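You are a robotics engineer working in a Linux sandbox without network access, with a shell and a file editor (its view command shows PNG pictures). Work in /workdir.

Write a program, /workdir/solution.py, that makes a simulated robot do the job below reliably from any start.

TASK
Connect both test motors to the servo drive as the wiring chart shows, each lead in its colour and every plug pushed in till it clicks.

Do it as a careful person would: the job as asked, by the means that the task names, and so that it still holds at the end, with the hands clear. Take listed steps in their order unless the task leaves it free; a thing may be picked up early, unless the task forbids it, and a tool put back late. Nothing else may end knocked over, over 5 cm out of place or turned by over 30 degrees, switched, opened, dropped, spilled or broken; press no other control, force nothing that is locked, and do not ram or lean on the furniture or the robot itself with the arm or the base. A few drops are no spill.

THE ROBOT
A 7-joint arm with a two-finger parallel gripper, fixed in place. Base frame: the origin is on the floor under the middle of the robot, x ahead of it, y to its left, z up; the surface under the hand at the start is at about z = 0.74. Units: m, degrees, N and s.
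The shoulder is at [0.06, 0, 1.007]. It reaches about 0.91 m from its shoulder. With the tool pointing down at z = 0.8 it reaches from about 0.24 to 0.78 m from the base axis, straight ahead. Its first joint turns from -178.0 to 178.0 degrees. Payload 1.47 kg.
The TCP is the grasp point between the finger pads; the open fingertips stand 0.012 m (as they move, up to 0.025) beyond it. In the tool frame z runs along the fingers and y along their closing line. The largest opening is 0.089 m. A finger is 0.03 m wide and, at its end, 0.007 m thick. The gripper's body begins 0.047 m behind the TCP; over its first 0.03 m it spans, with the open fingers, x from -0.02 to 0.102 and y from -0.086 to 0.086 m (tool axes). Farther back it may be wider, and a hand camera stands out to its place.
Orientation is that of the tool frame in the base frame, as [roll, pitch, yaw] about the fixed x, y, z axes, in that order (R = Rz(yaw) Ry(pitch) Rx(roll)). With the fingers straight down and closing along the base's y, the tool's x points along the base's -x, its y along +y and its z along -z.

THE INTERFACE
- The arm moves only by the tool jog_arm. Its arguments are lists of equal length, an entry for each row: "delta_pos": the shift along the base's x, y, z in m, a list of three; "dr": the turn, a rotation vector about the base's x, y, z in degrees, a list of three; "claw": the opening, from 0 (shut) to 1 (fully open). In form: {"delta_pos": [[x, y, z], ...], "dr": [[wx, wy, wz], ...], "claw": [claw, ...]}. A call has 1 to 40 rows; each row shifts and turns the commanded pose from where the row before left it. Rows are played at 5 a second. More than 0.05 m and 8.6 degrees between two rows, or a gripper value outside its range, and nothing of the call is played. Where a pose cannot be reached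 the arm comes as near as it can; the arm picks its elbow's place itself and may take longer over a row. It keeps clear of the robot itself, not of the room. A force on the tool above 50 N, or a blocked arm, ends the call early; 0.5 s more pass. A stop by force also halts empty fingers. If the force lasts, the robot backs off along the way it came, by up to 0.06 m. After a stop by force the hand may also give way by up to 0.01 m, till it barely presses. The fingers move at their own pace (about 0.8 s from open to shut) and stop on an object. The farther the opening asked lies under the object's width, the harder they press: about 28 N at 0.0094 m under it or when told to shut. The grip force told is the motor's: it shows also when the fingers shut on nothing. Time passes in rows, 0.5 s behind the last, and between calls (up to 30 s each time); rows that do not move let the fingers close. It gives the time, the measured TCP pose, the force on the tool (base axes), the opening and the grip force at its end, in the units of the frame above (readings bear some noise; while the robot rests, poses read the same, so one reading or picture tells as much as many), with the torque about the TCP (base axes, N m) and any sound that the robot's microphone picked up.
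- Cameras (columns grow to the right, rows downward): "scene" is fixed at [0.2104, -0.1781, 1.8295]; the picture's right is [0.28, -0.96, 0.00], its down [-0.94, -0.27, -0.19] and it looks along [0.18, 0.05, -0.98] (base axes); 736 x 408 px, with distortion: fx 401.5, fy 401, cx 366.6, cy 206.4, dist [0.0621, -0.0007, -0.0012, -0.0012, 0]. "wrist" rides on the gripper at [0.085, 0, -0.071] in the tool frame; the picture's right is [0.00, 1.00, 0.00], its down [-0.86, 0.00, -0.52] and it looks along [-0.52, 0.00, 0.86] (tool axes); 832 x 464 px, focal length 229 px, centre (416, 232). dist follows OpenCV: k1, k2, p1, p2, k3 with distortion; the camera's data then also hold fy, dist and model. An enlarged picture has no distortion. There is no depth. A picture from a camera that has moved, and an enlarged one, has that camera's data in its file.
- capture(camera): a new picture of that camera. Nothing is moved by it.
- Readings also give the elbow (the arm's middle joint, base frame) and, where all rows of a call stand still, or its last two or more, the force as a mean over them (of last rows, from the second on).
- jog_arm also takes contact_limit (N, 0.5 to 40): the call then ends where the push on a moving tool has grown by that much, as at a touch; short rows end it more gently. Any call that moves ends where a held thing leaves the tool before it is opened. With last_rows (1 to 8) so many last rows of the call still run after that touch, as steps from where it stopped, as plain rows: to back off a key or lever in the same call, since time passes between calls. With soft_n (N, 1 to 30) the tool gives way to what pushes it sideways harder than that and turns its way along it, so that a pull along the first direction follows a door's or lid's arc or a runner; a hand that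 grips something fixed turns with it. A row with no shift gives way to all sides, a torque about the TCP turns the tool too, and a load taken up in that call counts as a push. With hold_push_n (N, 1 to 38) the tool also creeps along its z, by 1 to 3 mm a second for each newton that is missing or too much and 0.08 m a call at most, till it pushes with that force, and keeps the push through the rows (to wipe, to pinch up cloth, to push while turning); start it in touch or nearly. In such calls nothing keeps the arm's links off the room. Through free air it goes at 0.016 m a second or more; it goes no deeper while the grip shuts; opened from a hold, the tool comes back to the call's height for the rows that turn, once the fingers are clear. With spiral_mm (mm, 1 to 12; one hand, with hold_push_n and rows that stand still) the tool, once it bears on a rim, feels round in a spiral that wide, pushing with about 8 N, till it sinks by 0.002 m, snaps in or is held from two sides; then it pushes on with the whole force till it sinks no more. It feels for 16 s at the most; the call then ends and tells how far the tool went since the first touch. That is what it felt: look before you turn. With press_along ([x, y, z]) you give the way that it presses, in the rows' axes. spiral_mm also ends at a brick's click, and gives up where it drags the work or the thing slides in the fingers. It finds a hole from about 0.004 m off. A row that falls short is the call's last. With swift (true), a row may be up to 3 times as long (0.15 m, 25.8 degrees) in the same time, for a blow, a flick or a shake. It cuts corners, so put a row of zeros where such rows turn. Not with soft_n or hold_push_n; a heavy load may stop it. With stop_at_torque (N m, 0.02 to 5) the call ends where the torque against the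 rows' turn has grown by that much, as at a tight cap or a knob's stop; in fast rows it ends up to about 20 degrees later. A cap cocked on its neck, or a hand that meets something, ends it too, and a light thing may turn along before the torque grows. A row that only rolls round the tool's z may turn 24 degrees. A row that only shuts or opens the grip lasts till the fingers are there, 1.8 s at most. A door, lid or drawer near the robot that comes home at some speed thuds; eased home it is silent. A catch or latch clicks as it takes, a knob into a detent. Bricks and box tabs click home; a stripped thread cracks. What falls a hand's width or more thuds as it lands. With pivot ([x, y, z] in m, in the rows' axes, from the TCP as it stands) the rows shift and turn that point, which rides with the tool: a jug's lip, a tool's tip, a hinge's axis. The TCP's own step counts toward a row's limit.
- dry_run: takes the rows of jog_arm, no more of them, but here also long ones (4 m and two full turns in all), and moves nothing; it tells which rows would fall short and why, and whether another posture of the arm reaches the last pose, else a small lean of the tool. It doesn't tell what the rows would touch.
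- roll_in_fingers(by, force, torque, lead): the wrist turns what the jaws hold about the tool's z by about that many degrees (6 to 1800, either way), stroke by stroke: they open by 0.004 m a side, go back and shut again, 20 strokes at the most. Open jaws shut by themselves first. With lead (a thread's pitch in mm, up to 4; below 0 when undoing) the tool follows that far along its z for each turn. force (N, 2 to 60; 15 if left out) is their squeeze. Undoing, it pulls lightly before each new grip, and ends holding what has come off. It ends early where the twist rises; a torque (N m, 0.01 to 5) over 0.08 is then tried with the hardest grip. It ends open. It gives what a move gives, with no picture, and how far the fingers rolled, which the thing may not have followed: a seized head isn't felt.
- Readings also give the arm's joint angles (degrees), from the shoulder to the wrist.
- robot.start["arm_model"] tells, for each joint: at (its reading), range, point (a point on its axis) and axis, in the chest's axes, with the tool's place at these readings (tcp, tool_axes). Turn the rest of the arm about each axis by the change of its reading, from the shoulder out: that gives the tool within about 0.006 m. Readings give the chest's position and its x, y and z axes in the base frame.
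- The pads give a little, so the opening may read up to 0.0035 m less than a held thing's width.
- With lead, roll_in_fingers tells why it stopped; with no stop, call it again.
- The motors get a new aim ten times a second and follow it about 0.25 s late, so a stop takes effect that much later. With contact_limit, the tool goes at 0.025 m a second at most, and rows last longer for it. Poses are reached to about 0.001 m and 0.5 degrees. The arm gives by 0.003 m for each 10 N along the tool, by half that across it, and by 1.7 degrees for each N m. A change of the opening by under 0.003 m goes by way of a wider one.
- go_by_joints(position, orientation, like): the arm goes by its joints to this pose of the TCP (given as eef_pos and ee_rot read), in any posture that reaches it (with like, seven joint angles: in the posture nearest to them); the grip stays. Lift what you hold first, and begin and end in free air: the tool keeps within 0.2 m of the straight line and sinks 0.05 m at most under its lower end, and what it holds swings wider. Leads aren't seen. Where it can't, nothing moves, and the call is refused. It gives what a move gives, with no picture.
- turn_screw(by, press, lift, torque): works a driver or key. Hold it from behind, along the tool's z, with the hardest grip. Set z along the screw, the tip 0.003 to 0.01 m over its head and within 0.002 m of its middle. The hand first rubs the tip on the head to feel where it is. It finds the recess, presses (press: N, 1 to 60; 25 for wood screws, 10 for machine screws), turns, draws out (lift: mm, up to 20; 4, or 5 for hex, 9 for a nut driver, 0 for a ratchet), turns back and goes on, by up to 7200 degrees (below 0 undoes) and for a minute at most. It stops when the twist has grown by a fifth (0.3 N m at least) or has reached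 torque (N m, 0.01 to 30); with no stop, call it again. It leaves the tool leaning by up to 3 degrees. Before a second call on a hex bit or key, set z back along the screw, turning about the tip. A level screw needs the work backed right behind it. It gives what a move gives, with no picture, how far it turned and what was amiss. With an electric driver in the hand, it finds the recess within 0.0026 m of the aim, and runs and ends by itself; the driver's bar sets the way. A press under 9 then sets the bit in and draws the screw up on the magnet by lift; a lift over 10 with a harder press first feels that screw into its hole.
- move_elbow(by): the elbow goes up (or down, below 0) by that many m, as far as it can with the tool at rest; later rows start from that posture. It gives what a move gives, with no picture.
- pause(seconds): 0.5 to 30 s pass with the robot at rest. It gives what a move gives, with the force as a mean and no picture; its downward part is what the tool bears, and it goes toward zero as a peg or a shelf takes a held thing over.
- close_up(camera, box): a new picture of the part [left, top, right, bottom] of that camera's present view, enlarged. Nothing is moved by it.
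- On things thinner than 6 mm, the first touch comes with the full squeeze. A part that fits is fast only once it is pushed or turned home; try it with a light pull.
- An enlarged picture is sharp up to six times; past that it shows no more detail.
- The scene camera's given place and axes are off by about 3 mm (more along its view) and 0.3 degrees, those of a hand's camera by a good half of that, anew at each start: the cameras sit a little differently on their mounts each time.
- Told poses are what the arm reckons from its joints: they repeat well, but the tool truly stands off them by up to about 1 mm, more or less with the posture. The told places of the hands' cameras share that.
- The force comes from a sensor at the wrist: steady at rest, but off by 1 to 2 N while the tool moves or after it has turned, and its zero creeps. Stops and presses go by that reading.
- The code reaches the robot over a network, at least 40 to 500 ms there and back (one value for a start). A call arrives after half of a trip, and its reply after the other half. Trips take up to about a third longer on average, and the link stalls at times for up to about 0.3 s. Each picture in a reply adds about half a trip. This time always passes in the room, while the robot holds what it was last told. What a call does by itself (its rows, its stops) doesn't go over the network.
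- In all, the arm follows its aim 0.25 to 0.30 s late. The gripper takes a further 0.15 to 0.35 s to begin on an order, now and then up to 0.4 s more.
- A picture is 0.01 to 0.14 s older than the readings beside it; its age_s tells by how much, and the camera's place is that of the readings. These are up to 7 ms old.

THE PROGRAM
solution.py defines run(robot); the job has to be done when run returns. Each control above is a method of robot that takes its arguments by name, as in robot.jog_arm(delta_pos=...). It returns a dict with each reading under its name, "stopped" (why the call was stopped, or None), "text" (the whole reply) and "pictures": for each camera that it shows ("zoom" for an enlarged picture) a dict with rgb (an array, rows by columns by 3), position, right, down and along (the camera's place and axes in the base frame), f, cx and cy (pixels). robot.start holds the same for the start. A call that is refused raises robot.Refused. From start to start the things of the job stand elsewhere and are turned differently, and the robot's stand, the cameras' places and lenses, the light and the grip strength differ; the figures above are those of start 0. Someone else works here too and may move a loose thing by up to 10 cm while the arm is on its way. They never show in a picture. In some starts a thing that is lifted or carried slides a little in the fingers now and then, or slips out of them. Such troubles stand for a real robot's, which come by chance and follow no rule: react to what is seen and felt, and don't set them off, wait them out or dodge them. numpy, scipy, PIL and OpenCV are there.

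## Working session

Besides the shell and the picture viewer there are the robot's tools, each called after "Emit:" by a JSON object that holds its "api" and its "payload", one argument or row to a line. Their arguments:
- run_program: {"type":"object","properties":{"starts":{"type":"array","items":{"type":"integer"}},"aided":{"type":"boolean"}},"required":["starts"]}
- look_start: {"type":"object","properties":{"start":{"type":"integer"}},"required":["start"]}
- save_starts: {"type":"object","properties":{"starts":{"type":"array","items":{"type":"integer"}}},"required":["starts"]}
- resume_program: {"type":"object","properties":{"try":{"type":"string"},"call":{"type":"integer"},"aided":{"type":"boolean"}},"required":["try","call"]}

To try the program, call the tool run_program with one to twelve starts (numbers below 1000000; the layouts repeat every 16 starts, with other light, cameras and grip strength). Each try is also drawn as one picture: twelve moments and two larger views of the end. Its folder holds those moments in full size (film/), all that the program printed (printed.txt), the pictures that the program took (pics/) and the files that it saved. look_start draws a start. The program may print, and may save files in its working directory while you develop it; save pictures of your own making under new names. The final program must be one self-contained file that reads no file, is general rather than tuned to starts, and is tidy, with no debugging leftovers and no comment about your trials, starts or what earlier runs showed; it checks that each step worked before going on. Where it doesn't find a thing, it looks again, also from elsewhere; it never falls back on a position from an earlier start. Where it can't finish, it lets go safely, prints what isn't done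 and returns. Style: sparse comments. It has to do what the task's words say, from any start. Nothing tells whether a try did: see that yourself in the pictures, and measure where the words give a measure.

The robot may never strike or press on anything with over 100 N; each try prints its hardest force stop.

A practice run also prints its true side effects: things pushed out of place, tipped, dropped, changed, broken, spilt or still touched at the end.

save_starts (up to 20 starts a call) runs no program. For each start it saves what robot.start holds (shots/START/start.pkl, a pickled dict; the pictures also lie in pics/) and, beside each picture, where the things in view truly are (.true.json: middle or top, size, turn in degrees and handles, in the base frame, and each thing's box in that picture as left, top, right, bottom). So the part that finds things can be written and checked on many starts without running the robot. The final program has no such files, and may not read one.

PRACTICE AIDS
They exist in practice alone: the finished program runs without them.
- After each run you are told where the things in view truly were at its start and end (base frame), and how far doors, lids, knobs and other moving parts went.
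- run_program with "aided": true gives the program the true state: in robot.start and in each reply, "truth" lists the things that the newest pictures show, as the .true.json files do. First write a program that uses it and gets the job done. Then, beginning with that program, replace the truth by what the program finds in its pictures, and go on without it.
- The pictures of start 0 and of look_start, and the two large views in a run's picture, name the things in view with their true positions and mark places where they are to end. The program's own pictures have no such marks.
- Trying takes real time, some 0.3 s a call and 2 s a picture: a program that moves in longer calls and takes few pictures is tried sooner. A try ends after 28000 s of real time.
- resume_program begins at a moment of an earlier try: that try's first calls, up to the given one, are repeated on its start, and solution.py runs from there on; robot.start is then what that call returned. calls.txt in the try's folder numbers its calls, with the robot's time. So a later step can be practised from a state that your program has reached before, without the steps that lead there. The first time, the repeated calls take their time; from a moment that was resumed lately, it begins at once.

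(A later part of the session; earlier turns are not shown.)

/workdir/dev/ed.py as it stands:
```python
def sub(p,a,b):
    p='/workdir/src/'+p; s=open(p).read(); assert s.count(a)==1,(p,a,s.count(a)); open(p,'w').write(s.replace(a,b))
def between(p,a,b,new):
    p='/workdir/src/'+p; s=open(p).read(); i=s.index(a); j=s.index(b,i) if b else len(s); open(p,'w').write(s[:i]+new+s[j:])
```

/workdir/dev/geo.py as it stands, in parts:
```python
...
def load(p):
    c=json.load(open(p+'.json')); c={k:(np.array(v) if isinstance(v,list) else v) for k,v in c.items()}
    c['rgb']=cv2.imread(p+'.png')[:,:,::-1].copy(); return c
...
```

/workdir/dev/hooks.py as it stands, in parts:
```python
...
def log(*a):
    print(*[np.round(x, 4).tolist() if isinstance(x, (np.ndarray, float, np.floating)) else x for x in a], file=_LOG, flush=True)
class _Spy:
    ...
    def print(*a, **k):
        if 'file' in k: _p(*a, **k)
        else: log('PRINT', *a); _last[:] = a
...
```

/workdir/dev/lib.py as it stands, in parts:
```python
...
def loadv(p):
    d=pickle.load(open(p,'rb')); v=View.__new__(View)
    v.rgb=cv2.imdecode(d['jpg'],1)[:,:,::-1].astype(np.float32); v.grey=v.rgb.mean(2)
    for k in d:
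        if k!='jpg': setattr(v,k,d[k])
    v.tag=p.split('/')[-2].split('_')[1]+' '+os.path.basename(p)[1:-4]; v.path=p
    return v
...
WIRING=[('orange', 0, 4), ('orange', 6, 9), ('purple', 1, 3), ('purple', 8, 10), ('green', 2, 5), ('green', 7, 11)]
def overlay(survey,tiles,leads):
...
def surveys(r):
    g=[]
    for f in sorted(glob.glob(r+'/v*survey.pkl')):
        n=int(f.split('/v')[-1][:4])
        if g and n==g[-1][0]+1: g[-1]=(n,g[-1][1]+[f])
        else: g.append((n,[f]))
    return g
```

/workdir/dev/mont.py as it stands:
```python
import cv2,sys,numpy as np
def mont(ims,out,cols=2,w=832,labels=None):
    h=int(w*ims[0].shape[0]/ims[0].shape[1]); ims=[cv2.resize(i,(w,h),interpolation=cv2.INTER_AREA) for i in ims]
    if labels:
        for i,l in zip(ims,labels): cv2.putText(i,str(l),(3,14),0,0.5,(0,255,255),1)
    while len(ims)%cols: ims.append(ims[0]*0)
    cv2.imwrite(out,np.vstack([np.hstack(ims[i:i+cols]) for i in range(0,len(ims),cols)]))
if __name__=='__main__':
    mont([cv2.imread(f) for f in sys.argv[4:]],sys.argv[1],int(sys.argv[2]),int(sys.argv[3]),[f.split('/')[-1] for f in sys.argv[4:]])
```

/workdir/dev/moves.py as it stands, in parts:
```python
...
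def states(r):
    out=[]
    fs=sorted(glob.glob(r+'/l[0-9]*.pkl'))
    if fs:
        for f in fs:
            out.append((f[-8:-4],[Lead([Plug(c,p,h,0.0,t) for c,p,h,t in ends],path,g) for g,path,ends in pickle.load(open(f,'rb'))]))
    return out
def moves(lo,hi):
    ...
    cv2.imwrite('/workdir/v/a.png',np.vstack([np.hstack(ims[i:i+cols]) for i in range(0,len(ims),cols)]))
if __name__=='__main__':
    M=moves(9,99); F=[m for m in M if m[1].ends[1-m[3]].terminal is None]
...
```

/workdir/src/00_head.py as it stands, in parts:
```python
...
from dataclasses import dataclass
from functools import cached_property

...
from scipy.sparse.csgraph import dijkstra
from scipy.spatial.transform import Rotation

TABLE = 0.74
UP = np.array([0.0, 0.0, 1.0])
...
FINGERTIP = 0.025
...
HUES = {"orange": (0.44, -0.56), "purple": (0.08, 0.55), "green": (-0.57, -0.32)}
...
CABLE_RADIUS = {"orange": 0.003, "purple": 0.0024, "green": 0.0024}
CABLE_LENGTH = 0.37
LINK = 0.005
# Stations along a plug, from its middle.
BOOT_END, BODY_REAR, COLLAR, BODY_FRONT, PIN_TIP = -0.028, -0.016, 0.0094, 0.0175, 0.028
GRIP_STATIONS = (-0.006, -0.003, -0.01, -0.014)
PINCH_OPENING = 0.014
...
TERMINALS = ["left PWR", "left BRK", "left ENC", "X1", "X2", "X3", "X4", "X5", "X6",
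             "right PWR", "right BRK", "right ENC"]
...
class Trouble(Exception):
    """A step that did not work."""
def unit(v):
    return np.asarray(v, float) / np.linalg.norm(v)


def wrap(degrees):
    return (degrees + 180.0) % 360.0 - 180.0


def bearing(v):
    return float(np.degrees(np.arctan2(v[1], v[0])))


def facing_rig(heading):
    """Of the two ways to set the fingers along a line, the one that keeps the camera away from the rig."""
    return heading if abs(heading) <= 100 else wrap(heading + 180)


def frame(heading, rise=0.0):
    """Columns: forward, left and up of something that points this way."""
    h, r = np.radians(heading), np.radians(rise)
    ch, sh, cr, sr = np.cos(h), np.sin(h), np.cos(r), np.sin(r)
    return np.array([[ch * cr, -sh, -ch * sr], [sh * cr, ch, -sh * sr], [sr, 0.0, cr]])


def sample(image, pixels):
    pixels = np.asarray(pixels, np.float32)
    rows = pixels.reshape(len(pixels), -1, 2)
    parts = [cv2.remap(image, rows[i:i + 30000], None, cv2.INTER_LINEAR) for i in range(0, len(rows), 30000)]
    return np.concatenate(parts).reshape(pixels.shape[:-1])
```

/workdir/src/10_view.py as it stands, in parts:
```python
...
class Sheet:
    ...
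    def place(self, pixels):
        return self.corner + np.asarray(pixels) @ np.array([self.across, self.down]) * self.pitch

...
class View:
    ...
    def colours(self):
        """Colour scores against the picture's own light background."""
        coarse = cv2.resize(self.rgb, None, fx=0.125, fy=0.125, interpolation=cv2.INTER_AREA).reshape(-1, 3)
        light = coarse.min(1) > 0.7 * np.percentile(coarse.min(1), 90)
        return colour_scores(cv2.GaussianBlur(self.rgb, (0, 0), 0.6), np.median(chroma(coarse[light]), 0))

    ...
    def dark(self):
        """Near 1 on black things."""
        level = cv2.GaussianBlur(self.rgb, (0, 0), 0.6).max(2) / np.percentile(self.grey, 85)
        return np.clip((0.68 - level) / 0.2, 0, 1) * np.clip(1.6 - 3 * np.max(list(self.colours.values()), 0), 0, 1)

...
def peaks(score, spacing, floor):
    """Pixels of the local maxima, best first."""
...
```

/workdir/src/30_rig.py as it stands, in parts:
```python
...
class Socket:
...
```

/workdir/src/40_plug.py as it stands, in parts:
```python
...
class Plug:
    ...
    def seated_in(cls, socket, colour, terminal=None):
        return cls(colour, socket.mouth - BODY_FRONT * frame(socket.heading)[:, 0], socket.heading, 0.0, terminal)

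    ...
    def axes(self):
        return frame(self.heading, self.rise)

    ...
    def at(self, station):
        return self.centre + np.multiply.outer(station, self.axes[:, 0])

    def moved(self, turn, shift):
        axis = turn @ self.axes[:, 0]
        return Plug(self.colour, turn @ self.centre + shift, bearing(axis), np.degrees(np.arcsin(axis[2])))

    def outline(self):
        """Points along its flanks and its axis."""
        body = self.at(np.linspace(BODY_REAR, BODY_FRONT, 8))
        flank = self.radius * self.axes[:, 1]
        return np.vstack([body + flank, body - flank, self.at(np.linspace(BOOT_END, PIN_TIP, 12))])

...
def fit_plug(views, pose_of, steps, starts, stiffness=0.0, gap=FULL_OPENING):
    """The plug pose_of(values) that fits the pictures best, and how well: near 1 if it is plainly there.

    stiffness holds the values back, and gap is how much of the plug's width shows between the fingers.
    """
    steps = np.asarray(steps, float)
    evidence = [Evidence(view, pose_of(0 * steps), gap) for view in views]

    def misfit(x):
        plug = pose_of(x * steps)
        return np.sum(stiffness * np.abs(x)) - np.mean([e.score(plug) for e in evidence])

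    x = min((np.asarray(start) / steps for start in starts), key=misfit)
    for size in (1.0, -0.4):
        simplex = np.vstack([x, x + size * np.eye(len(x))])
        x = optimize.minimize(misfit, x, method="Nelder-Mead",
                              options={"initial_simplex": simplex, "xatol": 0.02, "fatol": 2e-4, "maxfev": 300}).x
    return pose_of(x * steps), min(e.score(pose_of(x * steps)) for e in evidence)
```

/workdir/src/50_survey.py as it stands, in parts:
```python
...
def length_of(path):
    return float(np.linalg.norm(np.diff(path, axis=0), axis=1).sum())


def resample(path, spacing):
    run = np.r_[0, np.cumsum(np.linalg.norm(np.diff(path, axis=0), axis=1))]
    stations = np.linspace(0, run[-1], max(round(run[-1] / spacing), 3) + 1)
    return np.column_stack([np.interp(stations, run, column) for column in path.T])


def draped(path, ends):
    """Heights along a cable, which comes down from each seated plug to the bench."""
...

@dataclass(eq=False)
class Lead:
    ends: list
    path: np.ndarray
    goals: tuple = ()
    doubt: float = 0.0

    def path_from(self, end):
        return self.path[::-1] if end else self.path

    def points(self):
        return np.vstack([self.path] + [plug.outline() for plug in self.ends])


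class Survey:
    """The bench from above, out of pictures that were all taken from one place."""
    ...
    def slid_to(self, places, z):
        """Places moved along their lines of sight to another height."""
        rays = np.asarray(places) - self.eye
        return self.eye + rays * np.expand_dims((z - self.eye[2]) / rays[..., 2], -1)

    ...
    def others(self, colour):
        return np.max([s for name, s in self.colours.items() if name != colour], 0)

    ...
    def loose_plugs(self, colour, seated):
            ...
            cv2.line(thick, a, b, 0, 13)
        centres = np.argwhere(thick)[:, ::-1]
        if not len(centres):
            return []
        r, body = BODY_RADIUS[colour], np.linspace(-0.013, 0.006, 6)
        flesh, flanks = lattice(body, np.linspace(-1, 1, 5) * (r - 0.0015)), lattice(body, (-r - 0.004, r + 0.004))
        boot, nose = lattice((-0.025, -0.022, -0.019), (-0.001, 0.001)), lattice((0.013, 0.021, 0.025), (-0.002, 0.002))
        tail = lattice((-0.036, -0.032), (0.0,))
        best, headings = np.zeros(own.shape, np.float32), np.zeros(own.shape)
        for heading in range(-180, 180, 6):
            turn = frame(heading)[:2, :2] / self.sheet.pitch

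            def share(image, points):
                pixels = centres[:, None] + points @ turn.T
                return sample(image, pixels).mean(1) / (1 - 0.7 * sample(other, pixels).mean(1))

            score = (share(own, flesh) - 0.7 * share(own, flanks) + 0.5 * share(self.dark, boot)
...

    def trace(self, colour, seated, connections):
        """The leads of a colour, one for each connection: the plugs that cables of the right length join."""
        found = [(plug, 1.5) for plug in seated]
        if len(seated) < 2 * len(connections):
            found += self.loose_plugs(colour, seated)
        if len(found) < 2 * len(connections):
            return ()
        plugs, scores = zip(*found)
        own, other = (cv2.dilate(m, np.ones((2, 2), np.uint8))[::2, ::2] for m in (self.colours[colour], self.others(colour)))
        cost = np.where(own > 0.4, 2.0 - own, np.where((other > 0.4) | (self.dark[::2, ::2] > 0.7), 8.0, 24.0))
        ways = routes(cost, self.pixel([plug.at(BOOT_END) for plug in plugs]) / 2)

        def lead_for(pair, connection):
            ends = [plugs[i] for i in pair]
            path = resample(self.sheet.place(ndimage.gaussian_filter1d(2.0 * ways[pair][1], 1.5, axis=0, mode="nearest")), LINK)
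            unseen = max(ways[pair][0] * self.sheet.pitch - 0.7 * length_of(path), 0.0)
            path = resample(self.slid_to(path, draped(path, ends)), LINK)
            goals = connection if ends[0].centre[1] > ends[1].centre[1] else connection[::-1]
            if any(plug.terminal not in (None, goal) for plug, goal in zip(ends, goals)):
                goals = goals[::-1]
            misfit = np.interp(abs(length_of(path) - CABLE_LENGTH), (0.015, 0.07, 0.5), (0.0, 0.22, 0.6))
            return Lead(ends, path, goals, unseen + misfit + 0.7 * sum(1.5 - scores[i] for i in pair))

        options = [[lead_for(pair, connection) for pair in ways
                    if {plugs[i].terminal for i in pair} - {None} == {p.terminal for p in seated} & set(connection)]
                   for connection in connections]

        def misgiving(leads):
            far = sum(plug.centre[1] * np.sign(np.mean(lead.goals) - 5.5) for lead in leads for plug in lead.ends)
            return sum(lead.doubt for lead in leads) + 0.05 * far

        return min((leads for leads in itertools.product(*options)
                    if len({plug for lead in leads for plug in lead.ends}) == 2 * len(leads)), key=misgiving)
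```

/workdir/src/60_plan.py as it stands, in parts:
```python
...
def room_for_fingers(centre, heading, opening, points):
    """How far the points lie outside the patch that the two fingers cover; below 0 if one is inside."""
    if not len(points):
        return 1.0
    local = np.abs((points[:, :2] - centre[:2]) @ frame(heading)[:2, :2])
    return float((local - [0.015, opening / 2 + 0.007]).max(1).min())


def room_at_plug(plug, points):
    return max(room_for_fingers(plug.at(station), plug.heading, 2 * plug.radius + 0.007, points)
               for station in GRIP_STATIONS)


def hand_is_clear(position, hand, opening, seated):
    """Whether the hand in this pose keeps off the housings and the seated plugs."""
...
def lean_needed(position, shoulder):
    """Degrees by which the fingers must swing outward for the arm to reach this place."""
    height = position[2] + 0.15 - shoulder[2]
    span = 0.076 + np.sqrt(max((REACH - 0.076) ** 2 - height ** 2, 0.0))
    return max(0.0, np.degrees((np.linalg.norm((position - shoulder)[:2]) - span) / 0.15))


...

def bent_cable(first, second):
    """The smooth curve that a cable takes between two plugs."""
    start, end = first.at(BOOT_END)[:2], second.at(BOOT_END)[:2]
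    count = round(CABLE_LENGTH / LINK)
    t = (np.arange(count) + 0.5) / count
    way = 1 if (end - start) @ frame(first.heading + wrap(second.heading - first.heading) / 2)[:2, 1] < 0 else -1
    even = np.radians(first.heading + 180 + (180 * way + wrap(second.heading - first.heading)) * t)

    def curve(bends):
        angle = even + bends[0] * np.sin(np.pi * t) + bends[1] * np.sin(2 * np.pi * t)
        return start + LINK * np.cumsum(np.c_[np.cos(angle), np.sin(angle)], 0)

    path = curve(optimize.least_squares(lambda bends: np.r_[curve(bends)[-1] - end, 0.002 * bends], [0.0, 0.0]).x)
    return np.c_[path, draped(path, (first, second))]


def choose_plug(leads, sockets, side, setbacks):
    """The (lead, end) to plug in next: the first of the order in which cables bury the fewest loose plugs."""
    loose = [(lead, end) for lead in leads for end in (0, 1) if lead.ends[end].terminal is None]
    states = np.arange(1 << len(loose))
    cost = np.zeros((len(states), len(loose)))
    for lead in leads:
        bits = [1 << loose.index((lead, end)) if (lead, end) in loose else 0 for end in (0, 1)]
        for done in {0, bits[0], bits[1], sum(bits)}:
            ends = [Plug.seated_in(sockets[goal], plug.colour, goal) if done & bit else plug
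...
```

View /workdir/v/a.png

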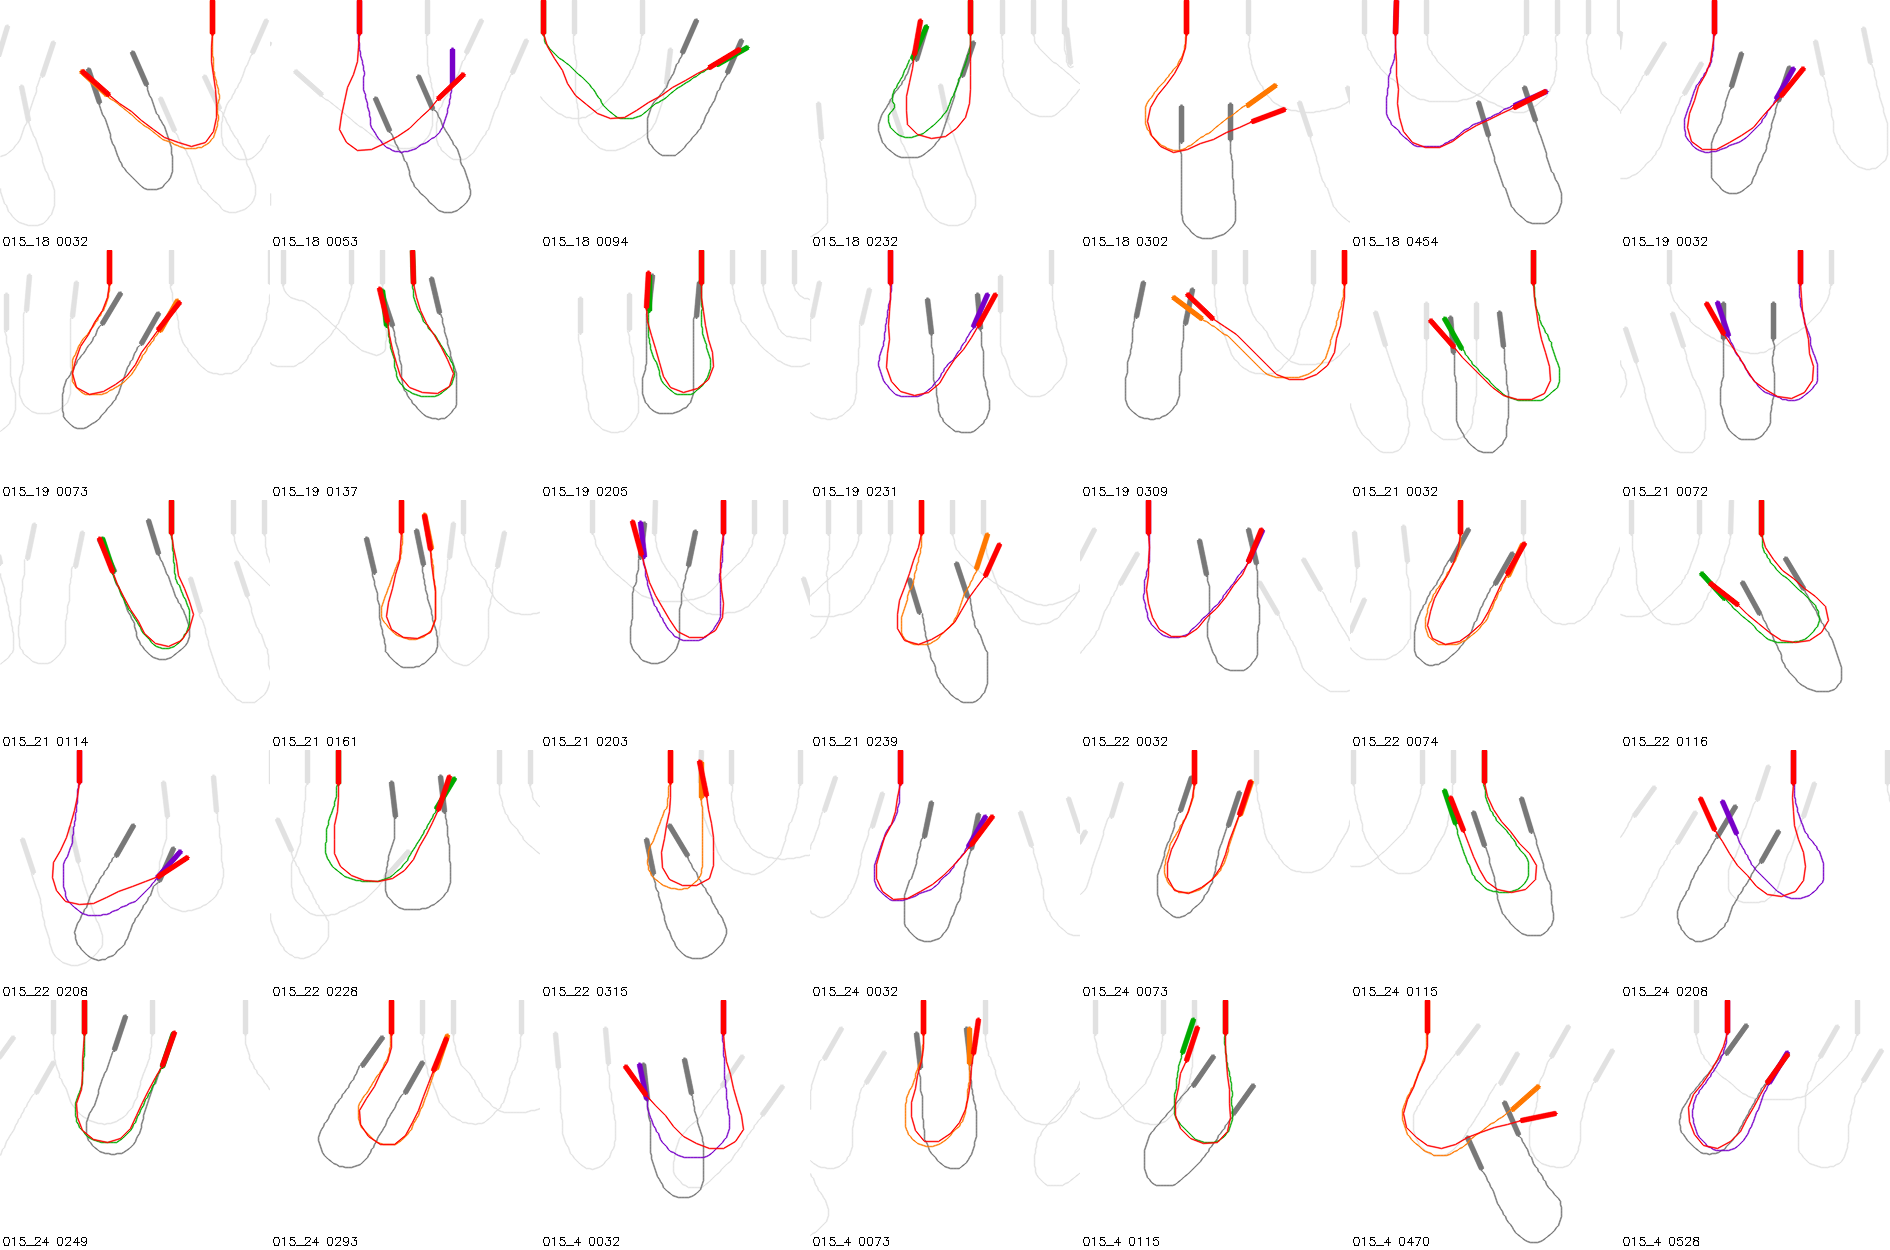

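```bash
cd /workdir && cp -r src /tmp/src_015 && cat > /tmp/e.py <<'EOF'
exec(open('/workdir/dev/ed.py').read())
between('60_plan.py','def bent_cable','def choose_plug','''def dragged(lead, end, joint, place, plug=None):
    """How a lead comes to lie when one of its joints is taken to a place, and the work of bending it.

    Its shape is the one that costs the least bending and sliding. With plug, that end is held in this pose.
    """
    before, ends = lead.joints(end), [plug or lead.ends[end], lead.ends[1 - end]]
    steps = np.diff(before, axis=0)
    lengths, angles = np.linalg.norm(steps, axis=1), np.unwrap(np.arctan2(steps[:, 1], steps[:, 0]))
    stiffness, friction = STIFFNESS[ends[0].colour], np.full(len(before), PAR[0])
    friction[[0, 1, -2, -1]] = 1.0, PAR[2], PAR[2], 1.0
    guess = angles
    if plug is not None:
        before[0], friction[:7] = plug.at(COLLAR)[:2], (100, 0, 0, 0, 0, 0, 0)
        guess = angles + np.radians(plug.heading - lead.ends[end].heading) * np.clip(1 - np.arange(len(steps)) / 8, 0, 1)
    if ends[1].terminal is not None:
        friction[-6:] = 0, 0, 0, 0, 100, 100

    def shape(a):
        points = np.cumsum(np.r_[[[0, 0]], lengths[:, None] * np.c_[np.cos(a), np.sin(a)]], 0)
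        return points - points[joint] + place[:2]

    def work(a):
        points, bends = shape(a), np.diff(a - angles)
        slides, strains = np.hypot(np.linalg.norm(points - before, axis=1), 0.003), np.hypot(bends, PAR[1])
        forces = (points - before) * (friction / slides)[:, None]
        forces[joint] -= forces.sum(0)
        (dx, dy), (fx, fy) = np.diff(points, axis=0).T, np.cumsum(forces, 0)[:-1].T
        return (stiffness * strains.sum() + friction @ slides,
                dy * fx - dx * fy - stiffness * np.diff(np.r_[0, bends / strains, 0]))

    best = optimize.minimize(work, guess, jac=True, method="BFGS", options={"gtol": 3e-4}).x
    points = shape(best)
    for i, (nose, boot) in enumerate((points[:2], points[:-3:-1])):
        if ends[i].terminal is None:
            centre = np.r_[boot - BOOT_END * unit(nose - boot), TABLE + ends[i].radius]
            ends[i] = Plug(ends[i].colour, centre, bearing(nose - boot))
    path = resample(points[1:-1], LINK)
    path, order = np.c_[path, draped(path, ends)], -1 if end else 1
    return Lead(ends[::order], path[::order], lead.goals), float(np.sum(np.diff(best - angles) ** 2))


''')
sub('50_survey.py','''    def points(self):''','''    def joints(self, end):
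        """The lead as a chain on the bench: each plug is one link, and the cable between them JOINTS - 1."""
        path = self.path_from(end)[:, :2]
        return np.vstack([self.ends[end].at(COLLAR)[:2], resample(path, length_of(path) / (JOINTS - 1)),
                          self.ends[1 - end].at(COLLAR)[:2]])

    def points(self):''')
sub('00_head.py','''CABLE_LENGTH = 0.37
LINK = 0.005
''','''STIFFNESS = {"orange": 0.7, "purple": 0.2, "green": 0.2}  # against a plug's friction on the bench
PAR = [0.12, 0.4, 1.0]
CABLE_LENGTH = 0.37
LINK = 0.005
JOINTS = 17
''')
EOF
python3 /tmp/e.py; cat > dev/fitm.py <<'EOF'
exec(open('/workdir/dev/moves.py').read().replace("__name__=='__main__'","0"))
def carried(a,e,t): return dragged(a,e,1,t.at(BOOT_END),t)[0]
def errs(M):
    E=[]
    for tag,a,b,e,A in M:
        p=carried(a,e,b.ends[e])
        d=np.linalg.norm(p.path[:,None,:2]-b.path[None,:,:2],axis=2).min(0)
        E.append([np.linalg.norm((p.ends[1-e].centre-b.ends[1-e].centre)[:2]),abs(wrap(p.ends[1-e].heading-b.ends[1-e].heading)),d.mean(),np.linalg.norm((a.ends[1-e].centre-b.ends[1-e].centre)[:2])])
    return np.array(E)
M=moves(9,99); F=[m for m in M if m[1].ends[1-m[3]].terminal is None]; S=[m for m in M if m[1].ends[1-m[3]].terminal is not None]
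def f(x):
    x=np.exp(x); STIFFNESS.update(orange=x[0],purple=x[1],green=x[1]); PAR[:]=x[2:]
    E=errs(F); return (E[:,0]+E[:,1]*0.0003+E[:,2]).mean()
for x0 in ([.7,.2,.12,.4,1],[.5,.1,.05,.8,1]):
    x0=np.log(x0)
    r=optimize.minimize(f,x0,method='Nelder-Mead',options=dict(maxfev=200,initial_simplex=np.vstack([x0,x0+.6*np.eye(5)])))
    print(np.exp(r.x),f(r.x)); t=time.time(); E=errs(F); print(E.mean(0),np.median(E,0),E.max(0),(time.time()-t)/len(F)); E=errs(S); print(E[:,2].mean(),np.median(E[:,2]))
EOF
python3 dev/fitm.py
```

```text
[0.6928 0.3329 0.0858 0.9259 0.0541] 0.019536799312534967
[0.0101 7.2893 0.0073 0.024 ] [0.0067 4.4807 0.0049 0.0047] [ 0.0283 33.8057  0.0261  0.1045] 0.003947591781616211
0.004309079405983464 0.003597637713927694
[1.6446 0.7839 0.0872 2.2455 0.0267] 0.019510408683888873
[0.0101 7.2185 0.0073 0.024 ] [0.0067 4.3818 0.0048 0.0047] [ 0.0284 32.8715  0.0257  0.1045] 0.0035291807992117747
0.004197162743091346 0.003391317882460471
```

```bash
cd /workdir && cat > /tmp/e.py <<'EOF'
exec(open('/workdir/dev/ed.py').read())
sub('00_head.py','''STIFFNESS = {"orange": 0.7, "purple": 0.2, "green": 0.2}  # against a plug's friction on the bench
PAR = [0.12, 0.4, 1.0]
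''','''STIFFNESS = {"orange": 0.7, "purple": 0.33, "green": 0.33}  # in units of a plug's friction on the bench
''')
between('60_plan.py','def dragged',None,'''def dragged(lead, end, joint, place, plug=None):
    """How a lead comes to lie when one of its joints is taken to a place, and by how much each link turns.

    Its shape is the one that takes the least bending and sliding. With plug, that end is held in this pose.
    """
    before, ends = lead.joints(end), [plug or lead.ends[end], lead.ends[1 - end]]
    steps = np.diff(before, axis=0)
    lengths, angles = np.linalg.norm(steps, axis=1), np.unwrap(np.arctan2(steps[:, 1], steps[:, 0]))
    stiffness, friction, guess = STIFFNESS[ends[0].colour], np.r_[1.0, np.full(JOINTS, 0.085), 1.0], angles
    if plug is not None:
        before[0], friction[:7] = plug.at(COLLAR)[:2], (100, 0, 0, 0, 0, 0, 0)
        guess = angles + np.radians(plug.heading - lead.ends[end].heading) * np.clip(1 - np.arange(len(steps)) / 8, 0, 1)
    if ends[1].terminal is not None:
        friction[-6:] = 0, 0, 0, 0, 100, 100

    def shape(a):
        points = np.cumsum(np.r_[[[0, 0]], lengths[:, None] * np.c_[np.cos(a), np.sin(a)]], 0)
        return points - points[joint] + place[:2]

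    def work(a):
        points, bends = shape(a), np.diff(a - angles)
        slides = np.hypot(np.linalg.norm(points - before, axis=1), 0.003)
        forces = (points - before) * (friction / slides)[:, None]
        forces[joint] -= forces.sum(0)
        (dx, dy), (fx, fy) = np.diff(points, axis=0).T, np.cumsum(forces, 0)[:-1].T
        return (stiffness * bends @ bends / 2 + friction @ slides,
                dy * fx - dx * fy - stiffness * np.diff(np.r_[0, bends, 0]))

    best = optimize.minimize(work, guess, jac=True, method="BFGS", options={"gtol": 3e-4}).x
    points = shape(best)
    for i, (collar, boot) in enumerate((points[:2], points[:-3:-1])):
        if ends[i].terminal is None:
            centre = np.r_[boot - BOOT_END * unit(collar - boot), TABLE + ends[i].radius]
            ends[i] = Plug(ends[i].colour, centre, bearing(collar - boot))
    path = resample(points[1:-1], LINK)
    path, order = np.c_[path, draped(path, ends)], -1 if end else 1
    return Lead(ends[::order], path[::order], lead.goals), np.degrees(best - angles)


def carried(lead, end, plug):
    """How a lead comes to lie when this end is taken to the pose of plug."""
    return dragged(lead, end, 1, plug.at(BOOT_END), plug)[0]


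def awkwardness(plug, shoulder):
    """How far a loose plug lies outside the part of the bench where it is safe and easy to take."""
    x, y, _ = plug.centre
    reach = np.linalg.norm((plug.centre - shoulder)[:2])
    return max(-0.26 - x, x + 0.055, abs(y) - 0.44, 0.28 - reach, reach - 0.7, 0.0) + 0.0002 * max(abs(plug.heading) - 50, 0)


def risk(plug, points, seated, doubt):
    """The chance that these things leave no room for gripping a plug whose place is known to within doubt."""
    if seated and not hand_is_clear(plug.at(GRIP_STATIONS[-1]) + 0.02 * UP, plug.axes, 0.026, seated):
        return 1.4
    return 0.5 - 0.5 * np.tanh((room_at_plug(plug, points) - 0.003) / doubt)


def entanglement(lead, end, moved, other):
    """How much this move of a lead would drag another one that lies across it."""
    path, after = lead.path_from(end), moved.path_from(end)
    crossings, count = ndimage.label(cdist(path[:, :2], other.points()[:, :2]).min(1) < 0.006)
    total = 0.0
    for crossing in range(1, count + 1):
        at = np.flatnonzero(crossings == crossing)
        if len(lead.on_top) and len(other.on_top) and cdist(path[at], lead.on_top).min(1).max() < LINK / 2:
            continue
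        total += np.linalg.norm(path[at[0], :2] - after[at[0] * len(after) // len(path), :2])
    return total * (0.7 if len(other.seated) == 2 else 2.5)


def choose_plug(leads, sockets, shoulder, side, setbacks):
    """The (lead, end) to plug in next: the first of the order in which the leads hinder each other least."""
    stages = []
    for lead in leads:
        homes = [Plug.seated_in(sockets[goal], plug.colour, goal) for plug, goal in zip(lead.ends, lead.goals)]
        now = sum(1 << end for end in (0, 1) if lead.ends[end].terminal is not None)
        stages.append({now: lead})
        for state, end in ((0, 0), (0, 1), (1, 1), (2, 0)):
            if state in stages[-1]:
                stages[-1][state | 1 << end] = carried(stages[-1][state], end, homes[end])

    @cache
    def hindrance(i, state, end, j, other_state):
        lead, other = stages[i][state], stages[j][other_state]
        plug = lead.ends[end]
        doubt = np.sqrt(0.004 ** 2 + 0.012 ** 2 * ((lead is not leads[i]) + (other is not leads[j])))
        if i == j:
            return risk(plug, lead.path_from(end)[20:], lead.seated, doubt) + 15 * awkwardness(plug, shoulder)
        return (risk(plug, other.points(), other.seated, doubt) + 0.05 * (len(other.seated) == 1)
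                + entanglement(lead, end, stages[i][state | 1 << end], other))

    @cache
    def options(states):
        """For each plug that may be next, its cost and the least cost of all the rest."""
        found = {}
        for (i, state), end in itertools.product(enumerate(states), (0, 1)):
            if not state >> end & 1:
                rest = options(states[:i] + (state | 1 << end,) + states[i + 1:])
                found[i, end] = (sum(hindrance(i, state, end, j, other) for j, other in enumerate(states)),
                                 min(map(sum, rest.values()), default=0.0))
        return found

    def total(option):
        (i, end), (cost, rest) = option
        crossing = np.sign(5.5 - np.mean(leads[i].goals)) != side
        return 1.1 * cost + rest + 0.1 * crossing + 0.3 * setbacks[leads[i].goals[end]]

    first = options(tuple(min(stage) for stage in stages))
    log('   plan', {TERMINALS[leads[o[0][0]].goals[o[0][1]]]: (round(float(o[1][0]), 2), round(float(total(o)), 2)) for o in first.items()})  # DEV
    (i, end), _ = min(first.items(), key=total)
    return leads[i], end


def in_the_way(lead, end, leads):
    """Points of all that lies on the bench, apart from this plug and its cable."""
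    return np.vstack([other.points() for other in leads if other is not lead] + [lead.ends[1 - end].outline()])


def openness(lead, end, foreign, shoulder):
    """How well a plug lies for being taken, up to 0.02."""
    plug = lead.ends[end]
    room = room_at_plug(plug, np.vstack([foreign, lead.path_from(end)[20:]]))
    return min(room, 0.02) - 0.5 * awkwardness(plug, shoulder)


def plan_pull(lead, end, leads, shoulder, tried):
    """For a plug that can't be gripped: where to pinch its cable, the cable's heading there, the shift and the turn."""
    joints, foreign = np.c_[lead.joints(end), np.full(JOINTS + 2, TABLE + FINGERTIP)], in_the_way(lead, end, leads)
    seated = [plug for other in leads for plug in other.seated]
    path, link = lead.path_from(end), np.linalg.norm(joints[2] - joints[1])

    def within_reach(place, heading):
        return (not lean_needed(place, shoulder) and np.linalg.norm((place - shoulder)[:2]) > 0.22
                and hand_is_clear(place, frame(heading), PINCH_OPENING, seated))

    holds = []
    for k in range(2, JOINTS - 4):
        heading, at = facing_rig(bearing(joints[k - 1] - joints[k + 1])), round((k - 1) * link / LINK)
        room = room_for_fingers(joints[k], heading, PINCH_OPENING, np.vstack([foreign, path[at + 14:]])) - 0.003
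        repeats = sum(np.linalg.norm((joints[k] - place)[:2]) < 0.025 for place in tried)
        if within_reach(joints[k], heading):
            holds.append((1.5 * min(room, 0.005) + 2.0 * min(room, 0.0) - 0.05 * k * link - 0.01 * repeats, k, heading))
    pulls = []
    for hold, k, heading in sorted(holds)[-4:]:
        for length, way in itertools.product(np.arange(0.025, 0.15, 0.02), range(0, 360, 20)):
            shift = length * frame(way)[:, 0]
            goal = joints[k] + shift
            slack = (JOINTS - k) * link - 0.03 - np.linalg.norm(goal - joints[-2])
            if (lead.seated and slack < 0) or not -0.31 < goal[0] < -0.06 or abs(goal[1]) > 0.46:
                continue
            after, turns = dragged(lead, end, k, goal)
            turn = np.clip(heading + turns[k - 1:k + 1].mean(), -110, 110) - heading
            swept = min(room_for_fingers(joints[k] + t * shift, heading + t * turn, 0.005, foreign)
                        for t in np.linspace(0.2, 1, 5))
            shoved = max((after.ends[end].centre - lead.ends[end].centre) @ lead.ends[end].axes[:, 0], 0.0)
            worth = (hold + openness(after, end, foreign, shoulder) + 0.7 * min(swept, 0.003)
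                     - 0.05 * length - 0.1 * shoved - 5e-6 * np.sum(np.diff(turns) ** 2))
            if within_reach(goal, heading + turn):
                pulls.append((worth, np.r_[joints[k, :2], TABLE + 0.003], heading, shift, turn))
                dev_pull[worth] = (after, k, hold, swept, np.sum(np.diff(turns) ** 2))  # DEV
    if not pulls:
        raise Trouble("its cable offers no free hold")
    log('   pull', *max(pulls, key=lambda pull: pull[0]), *dev_pull[max(p[0] for p in pulls)][1:])  # DEV
    dev_pull['best'] = dev_pull[max(p[0] for p in pulls)][0]  # DEV
    return max(pulls, key=lambda pull: pull[0])[1:]


dev_pull = {}  # DEV
def plan_rest(lead, end, leads, near, shoulder):
    """A free place on the bench to lay a held plug down."""
    plug, partner, foreign = lead.ends[end], lead.ends[1 - end], in_the_way(lead, end, leads)
    places = [Plug(plug.colour, np.array([x, near[1] + y, TABLE + plug.radius]), 0.0)
              for x in np.arange(-0.24, -0.07, 0.01) for y in np.arange(-0.15, 0.151, 0.01)]
    return max(places, key=lambda p: min(room_at_plug(p, foreign), 0.015) - 0.05 * np.linalg.norm(p.centre - near)
               - awkwardness(p, shoulder) - max(np.linalg.norm(p.centre - partner.centre) - 0.24, 0.0))


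''')
sub('00_head.py','from functools import cached_property','from functools import cache, cached_property')
sub('00_head.py','from scipy.spatial.transform','from scipy.spatial.distance import cdist\nfrom scipy.spatial.transform')
sub('50_survey.py','''    doubt: float = 0.0

''','''    doubt: float = 0.0
    on_top: np.ndarray = ()  # the points of the path at which nothing was seen to lie on it

    @property
    def seated(self):
        return [plug for plug in self.ends if plug.terminal is not None]

''')
sub('50_survey.py','''@dataclass(eq=False)
class Lead:''','''def smooth_routes(cost, allowed, starts, headings):
    """Like routes, for ways that leave each start at its heading and bend no tighter than a cable does."""
    angles = np.arange(16) * np.pi / 8
    strides = np.round(3 * np.c_[np.cos(angles), np.sin(angles)]).astype(int)
    pixels = np.argwhere(allowed[3:-3, 3:-3])[:, ::-1] + 3
    index = np.full(cost.shape[::-1], -1)
    index[tuple(pixels.T)] = np.arange(len(pixels))
    edges = []
    for way, stride in enumerate(strides):
        ahead = index[tuple((pixels + stride).T)]
        here = np.flatnonzero(ahead >= 0)
        toll = np.hypot(*stride) * sample(cost, pixels[here, None] + np.outer((1 / 6, 1 / 2, 5 / 6), stride)).mean(1)
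        edges += [(toll + 1.5 * abs(bend), 16 * here + (way + bend) % 16, 16 * ahead[here] + way) for bend in (-1, 0, 1)]
    toll, first, second = map(np.concatenate, zip(*edges))
    graph = sparse.csr_matrix((toll, (first, second)), shape=(16 * len(pixels),) * 2)

    def nodes(i, turn):
        nearest = np.argsort(np.linalg.norm(pixels - starts[i], axis=1))[:7]
        return (16 * nearest[:, None] + (round((headings[i] + turn) / 22.5) + np.arange(-1, 2)) % 16).ravel()

    found, arrivals = {}, [nodes(j, 180) for j in range(len(starts))]
    for i in range(len(starts) - 1):
        distance, before, _ = dijkstra(graph, indices=nodes(i, 0), return_predecessors=True, min_only=True)
        for j in range(i + 1, len(starts)):
            way = [arrivals[j][distance[arrivals[j]].argmin()]]
            while before[way[-1]] >= 0:
                way.append(before[way[-1]])
            inner = pixels[np.array(way[-2:0:-1], int) // 16]
            found[i, j] = (min(distance[way[0]], 2000.0), np.vstack([starts[i], inner, starts[j]]))
    return found


@dataclass(eq=False)
class Lead:''')
between('50_survey.py','        best, headings = np.zeros(own.shape','    def trace','''        best, headings = np.zeros((2, *own.shape), np.float32), np.zeros((2, *own.shape))
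        for heading in range(-90, 270, 6):
            turn, back = frame(heading)[:2, :2] / self.sheet.pitch, int(heading >= 90)

            def share(image, points):
                pixels = centres[:, None] + points @ turn.T
                return sample(image, pixels).mean(1) / (1 - 0.7 * sample(other, pixels).mean(1))

            score = (share(own, flesh) - 0.7 * share(own, flanks) + 0.5 * share(self.dark, boot)
                     - 0.25 * share(own, boot) - 0.5 * share(own, nose) + 0.2 * share(own, tail))
            better = score > best[back, centres[:, 1], centres[:, 0]]
            best[back, centres[better, 1], centres[better, 0]] = score[better]
            headings[back, centres[better, 1], centres[better, 0]] = wrap(heading)
        plugs = []
        for back in (0, 1):
            for pixel, score in itertools.islice(peaks(best[back], 0.012 / self.sheet.pitch, 0.35), 12):
                centre = np.r_[self.sheet.place(pixel)[:2], TABLE + r]
                plugs.append((Plug(colour, centre, headings[back, pixel[1], pixel[0]]), score))
        return sorted(plugs, key=lambda found: -found[1])[:18]

''')
between('50_survey.py','        cost = np.where(own > 0.4',None,'''        cost = np.where(own > 0.4, 2.0 - own, np.where((other > 0.4) | (self.dark[::2, ::2] > 0.7), 8.0, 24.0))
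        allowed = (ndimage.distance_transform_edt(own <= 0.4) < 8) | (other > 0.15)
        ways = smooth_routes(cost.astype(np.float32), allowed, self.pixel([plug.at(BOOT_END) for plug in plugs]) / 2,
                             [plug.heading for plug in plugs])
        uncovered = self.colours[colour] - self.others(colour)

        def lead_for(pair, connection):
            ends = [plugs[i] for i in pair]
            path = resample(self.sheet.place(2.0 * ways[pair][1]), LINK)
            path[1:-1] = ndimage.gaussian_filter1d(path, 1.0, axis=0, mode="nearest")[1:-1]
            unseen = max(ways[pair][0] * self.sheet.pitch - 0.9 * length_of(path), 0.0)
            path = resample(self.slid_to(path, draped(path, ends)), LINK)
            goals = connection if ends[0].centre[1] > ends[1].centre[1] else connection[::-1]
            if any(plug.terminal not in (None, goal) for plug, goal in zip(ends, goals)):
                goals = goals[::-1]
            misfit = np.interp(abs(length_of(path) - CABLE_LENGTH), (0.015, 0.07, 0.37), (0.0, 0.22, 0.9))
            return Lead(ends, path, goals, unseen + misfit + 0.7 * sum(1.5 - scores[i] for i in pair),
                        path[sample(uncovered, self.pixel(path)) > -0.1])

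        def apart(ends):
            return pdist([plug.at(-0.003) for plug in ends]).min() > 0.011

        options = []
        for connection in connections:
            wanted = {plug.terminal for plug in seated} & set(connection)
            leads = [lead_for(pair, connection) for pair in ways if {plugs[i].terminal for i in pair} - {None} == wanted]
            options.append(sorted(leads, key=lambda lead: lead.doubt)[:50])

        def misgiving(leads):
            far = sum(plug.centre[1] * np.sign(sum(lead.goals) - 11) for lead in leads for plug in lead.ends)
            return sum(lead.doubt for lead in leads) + 0.05 * far

        return next((leads for leads in sorted(itertools.product(*options), key=misgiving)
                     if apart([plug for lead in leads for plug in lead.ends])), ())


''')
EOF
python3 /tmp/e.py; cat > dev/retrace.py <<'EOF'
exec(open('/workdir/dev/lib.py').read())
def load_state(r,n):
    fs=dict(surveys(r))[n]; V=[loadv(f) for f in fs]; S=Survey(V)
    old=pickle.load(open(r+'/l%04d.pkl'%n,'rb'))
    seated=[Plug(c,p,h,0.0,t) for g,path,ends in old for c,p,h,t in ends if t is not None]
    leads=[l for c in HUES for l in S.trace(c,[p for p in seated if p.colour==c],[w[1:] for w in WIRING if w[0]==c])]
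    return V,S,leads,old
def sockets_of(r):
    l=next(l for l in open(r+'/log.txt') if l.startswith('mouths'))
    return [Socket(np.array(m),0.0,False) for m in eval(l[7:])]
if __name__=='__main__':
    ims=[]
    for a in sys.argv[1:]:
        r,ns=a.split(':')
        for n in ns.split(','):
            t=time.time(); V,S,leads,old=load_state('/workdir/runs/'+r,int(n))
            print(r,n,round(time.time()-t,1),' '.join('%d/%.2f' % (length_of(l.path) * 1000, l.doubt) for l in leads))
            ims.append(cv2.resize(overlay(S,V,leads)[:330],None,fx=.8,fy=.8,interpolation=cv2.INTER_AREA))
    if len(ims)%2: ims.append(0*ims[0])
    cv2.imwrite('/workdir/v/a.png',np.vstack([np.hstack(ims[i:i+2]) for i in range(0,len(ims),2)]))
EOF
python3 dev/retrace.py 015_start18:32,115,118,146,149,152 015_start4:213,248,286,618 015_start22:358,386
```

```text
Traceback (most recent call last):
  File "/workdir/dev/retrace.py", line 16, in <module>
    t=time.time(); V,S,leads,old=load_state('/workdir/runs/'+r,int(n))
                                 ~~~~~~~~~~^^^^^^^^^^^^^^^^^^^^^^^^^^^
  File "/workdir/dev/retrace.py", line 6, in load_state
    leads=[l for c in HUES for l in S.trace(c,[p for p in seated if p.colour==c],[w[1:] for w in WIRING if w[0]==c])]
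                                    ~~~~~~~^^^^^^^^^^^^^^^^^^^^^^^^^^^^^^^^^^^^^^^^^^^^^^^^^^^^^^^^^^^^^^^^^^^^^^^^^
  File "<string>", line 799, in trace
  File "<string>", line 800, in <genexpr>
  File "<string>", line 787, in apart
NameError: name 'pdist' is not defined. Did you mean: 'cdist'?
```

View /workdir/v/a.png

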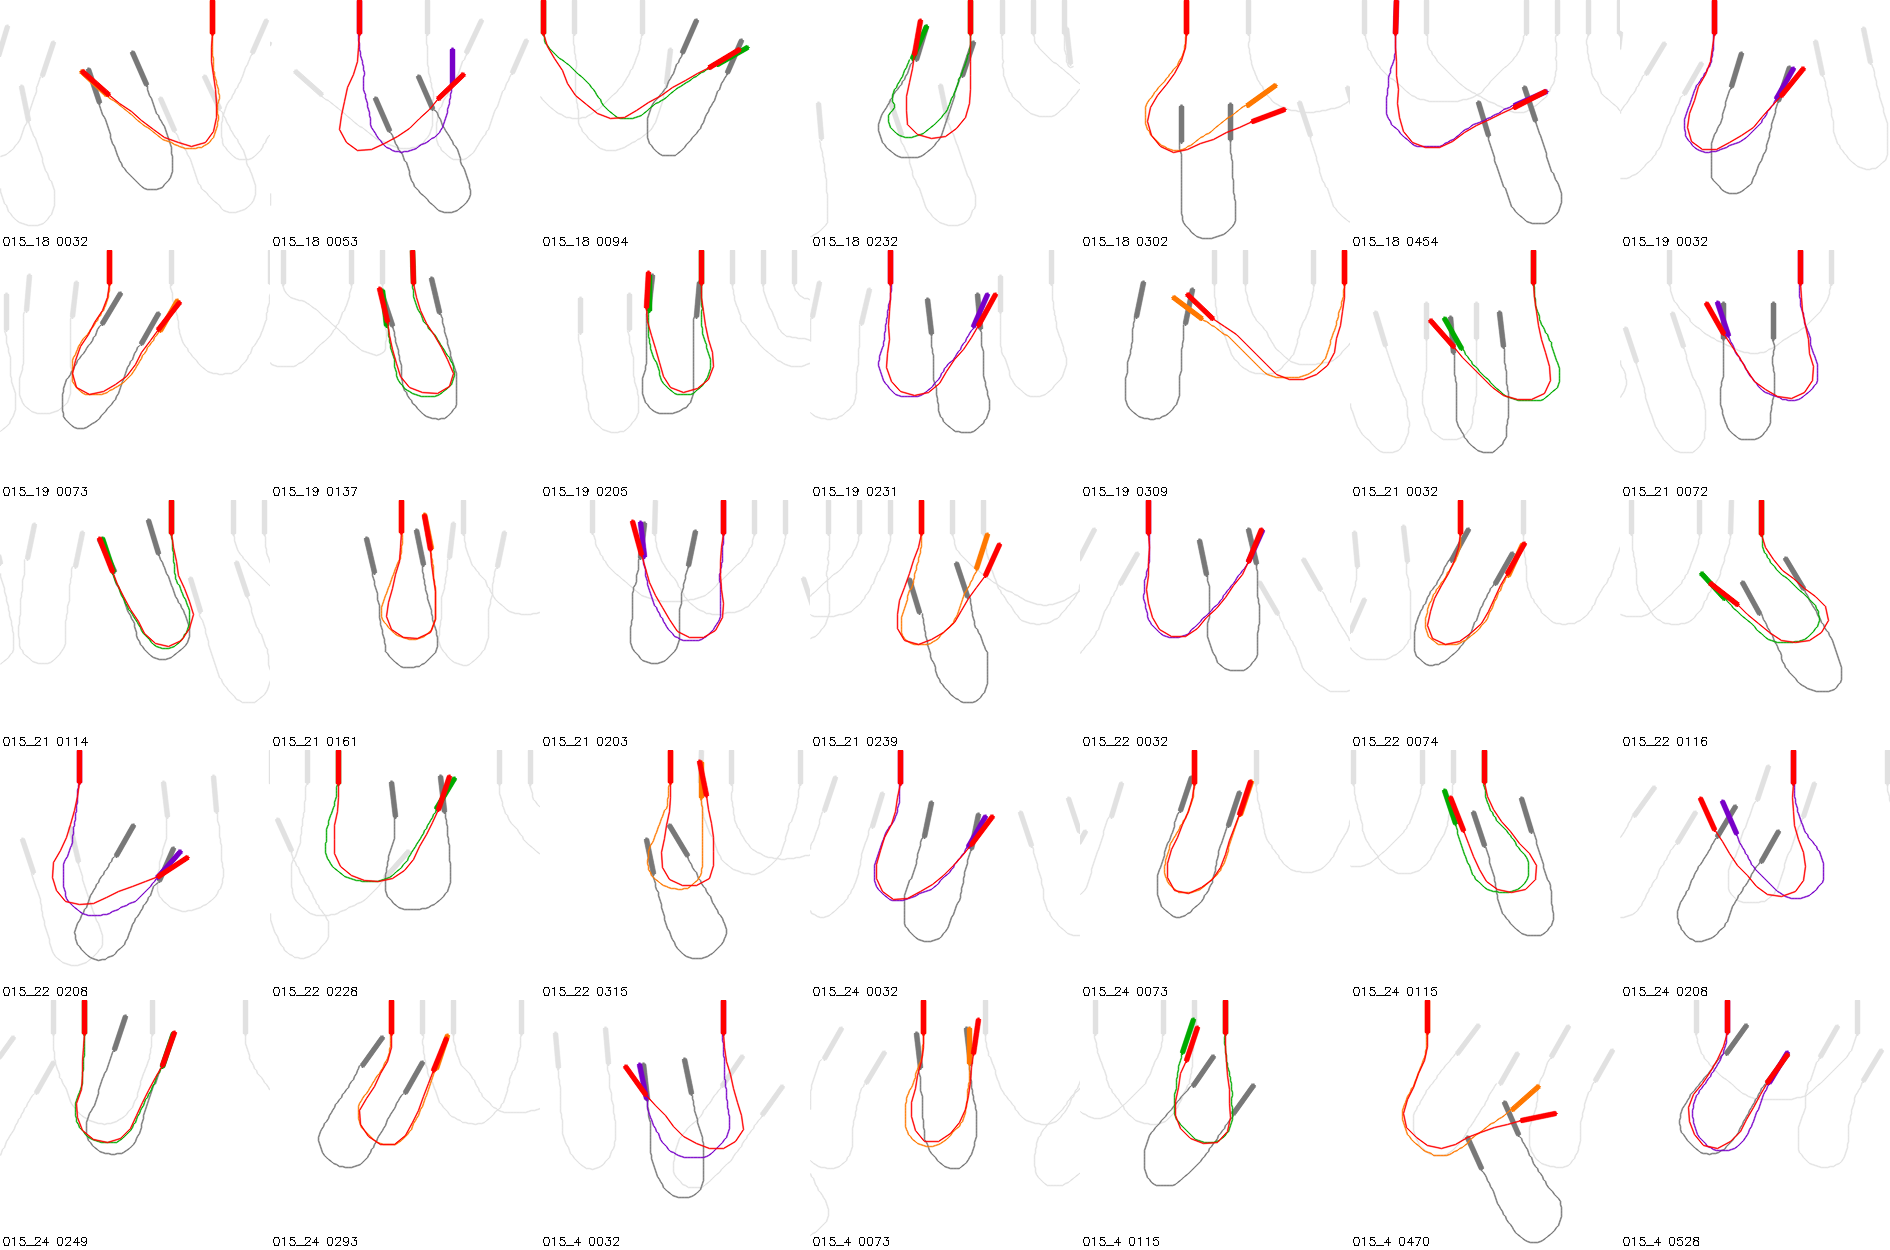

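```bash
cd /workdir && rm v/a.png; sed -i 's/import cdist$/import cdist, pdist/' src/00_head.py; python3 dev/retrace.py 015_start18:32,115,118,146,149,152 015_start4:213,248,286,618 015_start22:358,386
```

```text
015_start18 32 1.5 399/0.53 402/0.98 401/0.95 401/0.79 385/1.01 398/1.01
015_start18 115 1.8 398/0.53 523/2.13 401/0.76 12/1.38 385/0.89 11/1.21
015_start18 118 1.7 396/0.61 527/2.13 394/0.97 11/1.27 384/0.88 13/1.22
015_start18 146 1.2 395/0.83 732/2.65 398/0.86 12/1.29 394/0.75 210/1.06
015_start18 149 1.2 396/0.64 557/2.20 427/0.80 194/1.68 386/0.72 12/1.18
015_start18 152 1.4 394/0.77 520/1.89 393/0.68 11/1.12 348/0.49 10/1.11
015_start4 213 1.5 371/0.50 476/2.16 393/0.57 341/0.61 399/0.54 12/1.22
015_start4 248 1.6 392/0.62 708/2.44 418/0.66 320/0.48 405/0.68 13/1.03
015_start4 286 1.5 396/0.62 708/2.41 429/0.72 330/0.64 414/0.52 365/1.11
015_start4 618 1.5 577/1.57 551/2.23 661/2.10 373/0.61 334/0.75 604/2.27
015_start22 358 1.1 353/1.14 690/2.44 690/3.13 604/2.34 684/3.14 561/1.93
015_start22 386 1.3 11/1.09 595/2.25 458/2.18 595/3.04 700/2.70 704/3.19
```

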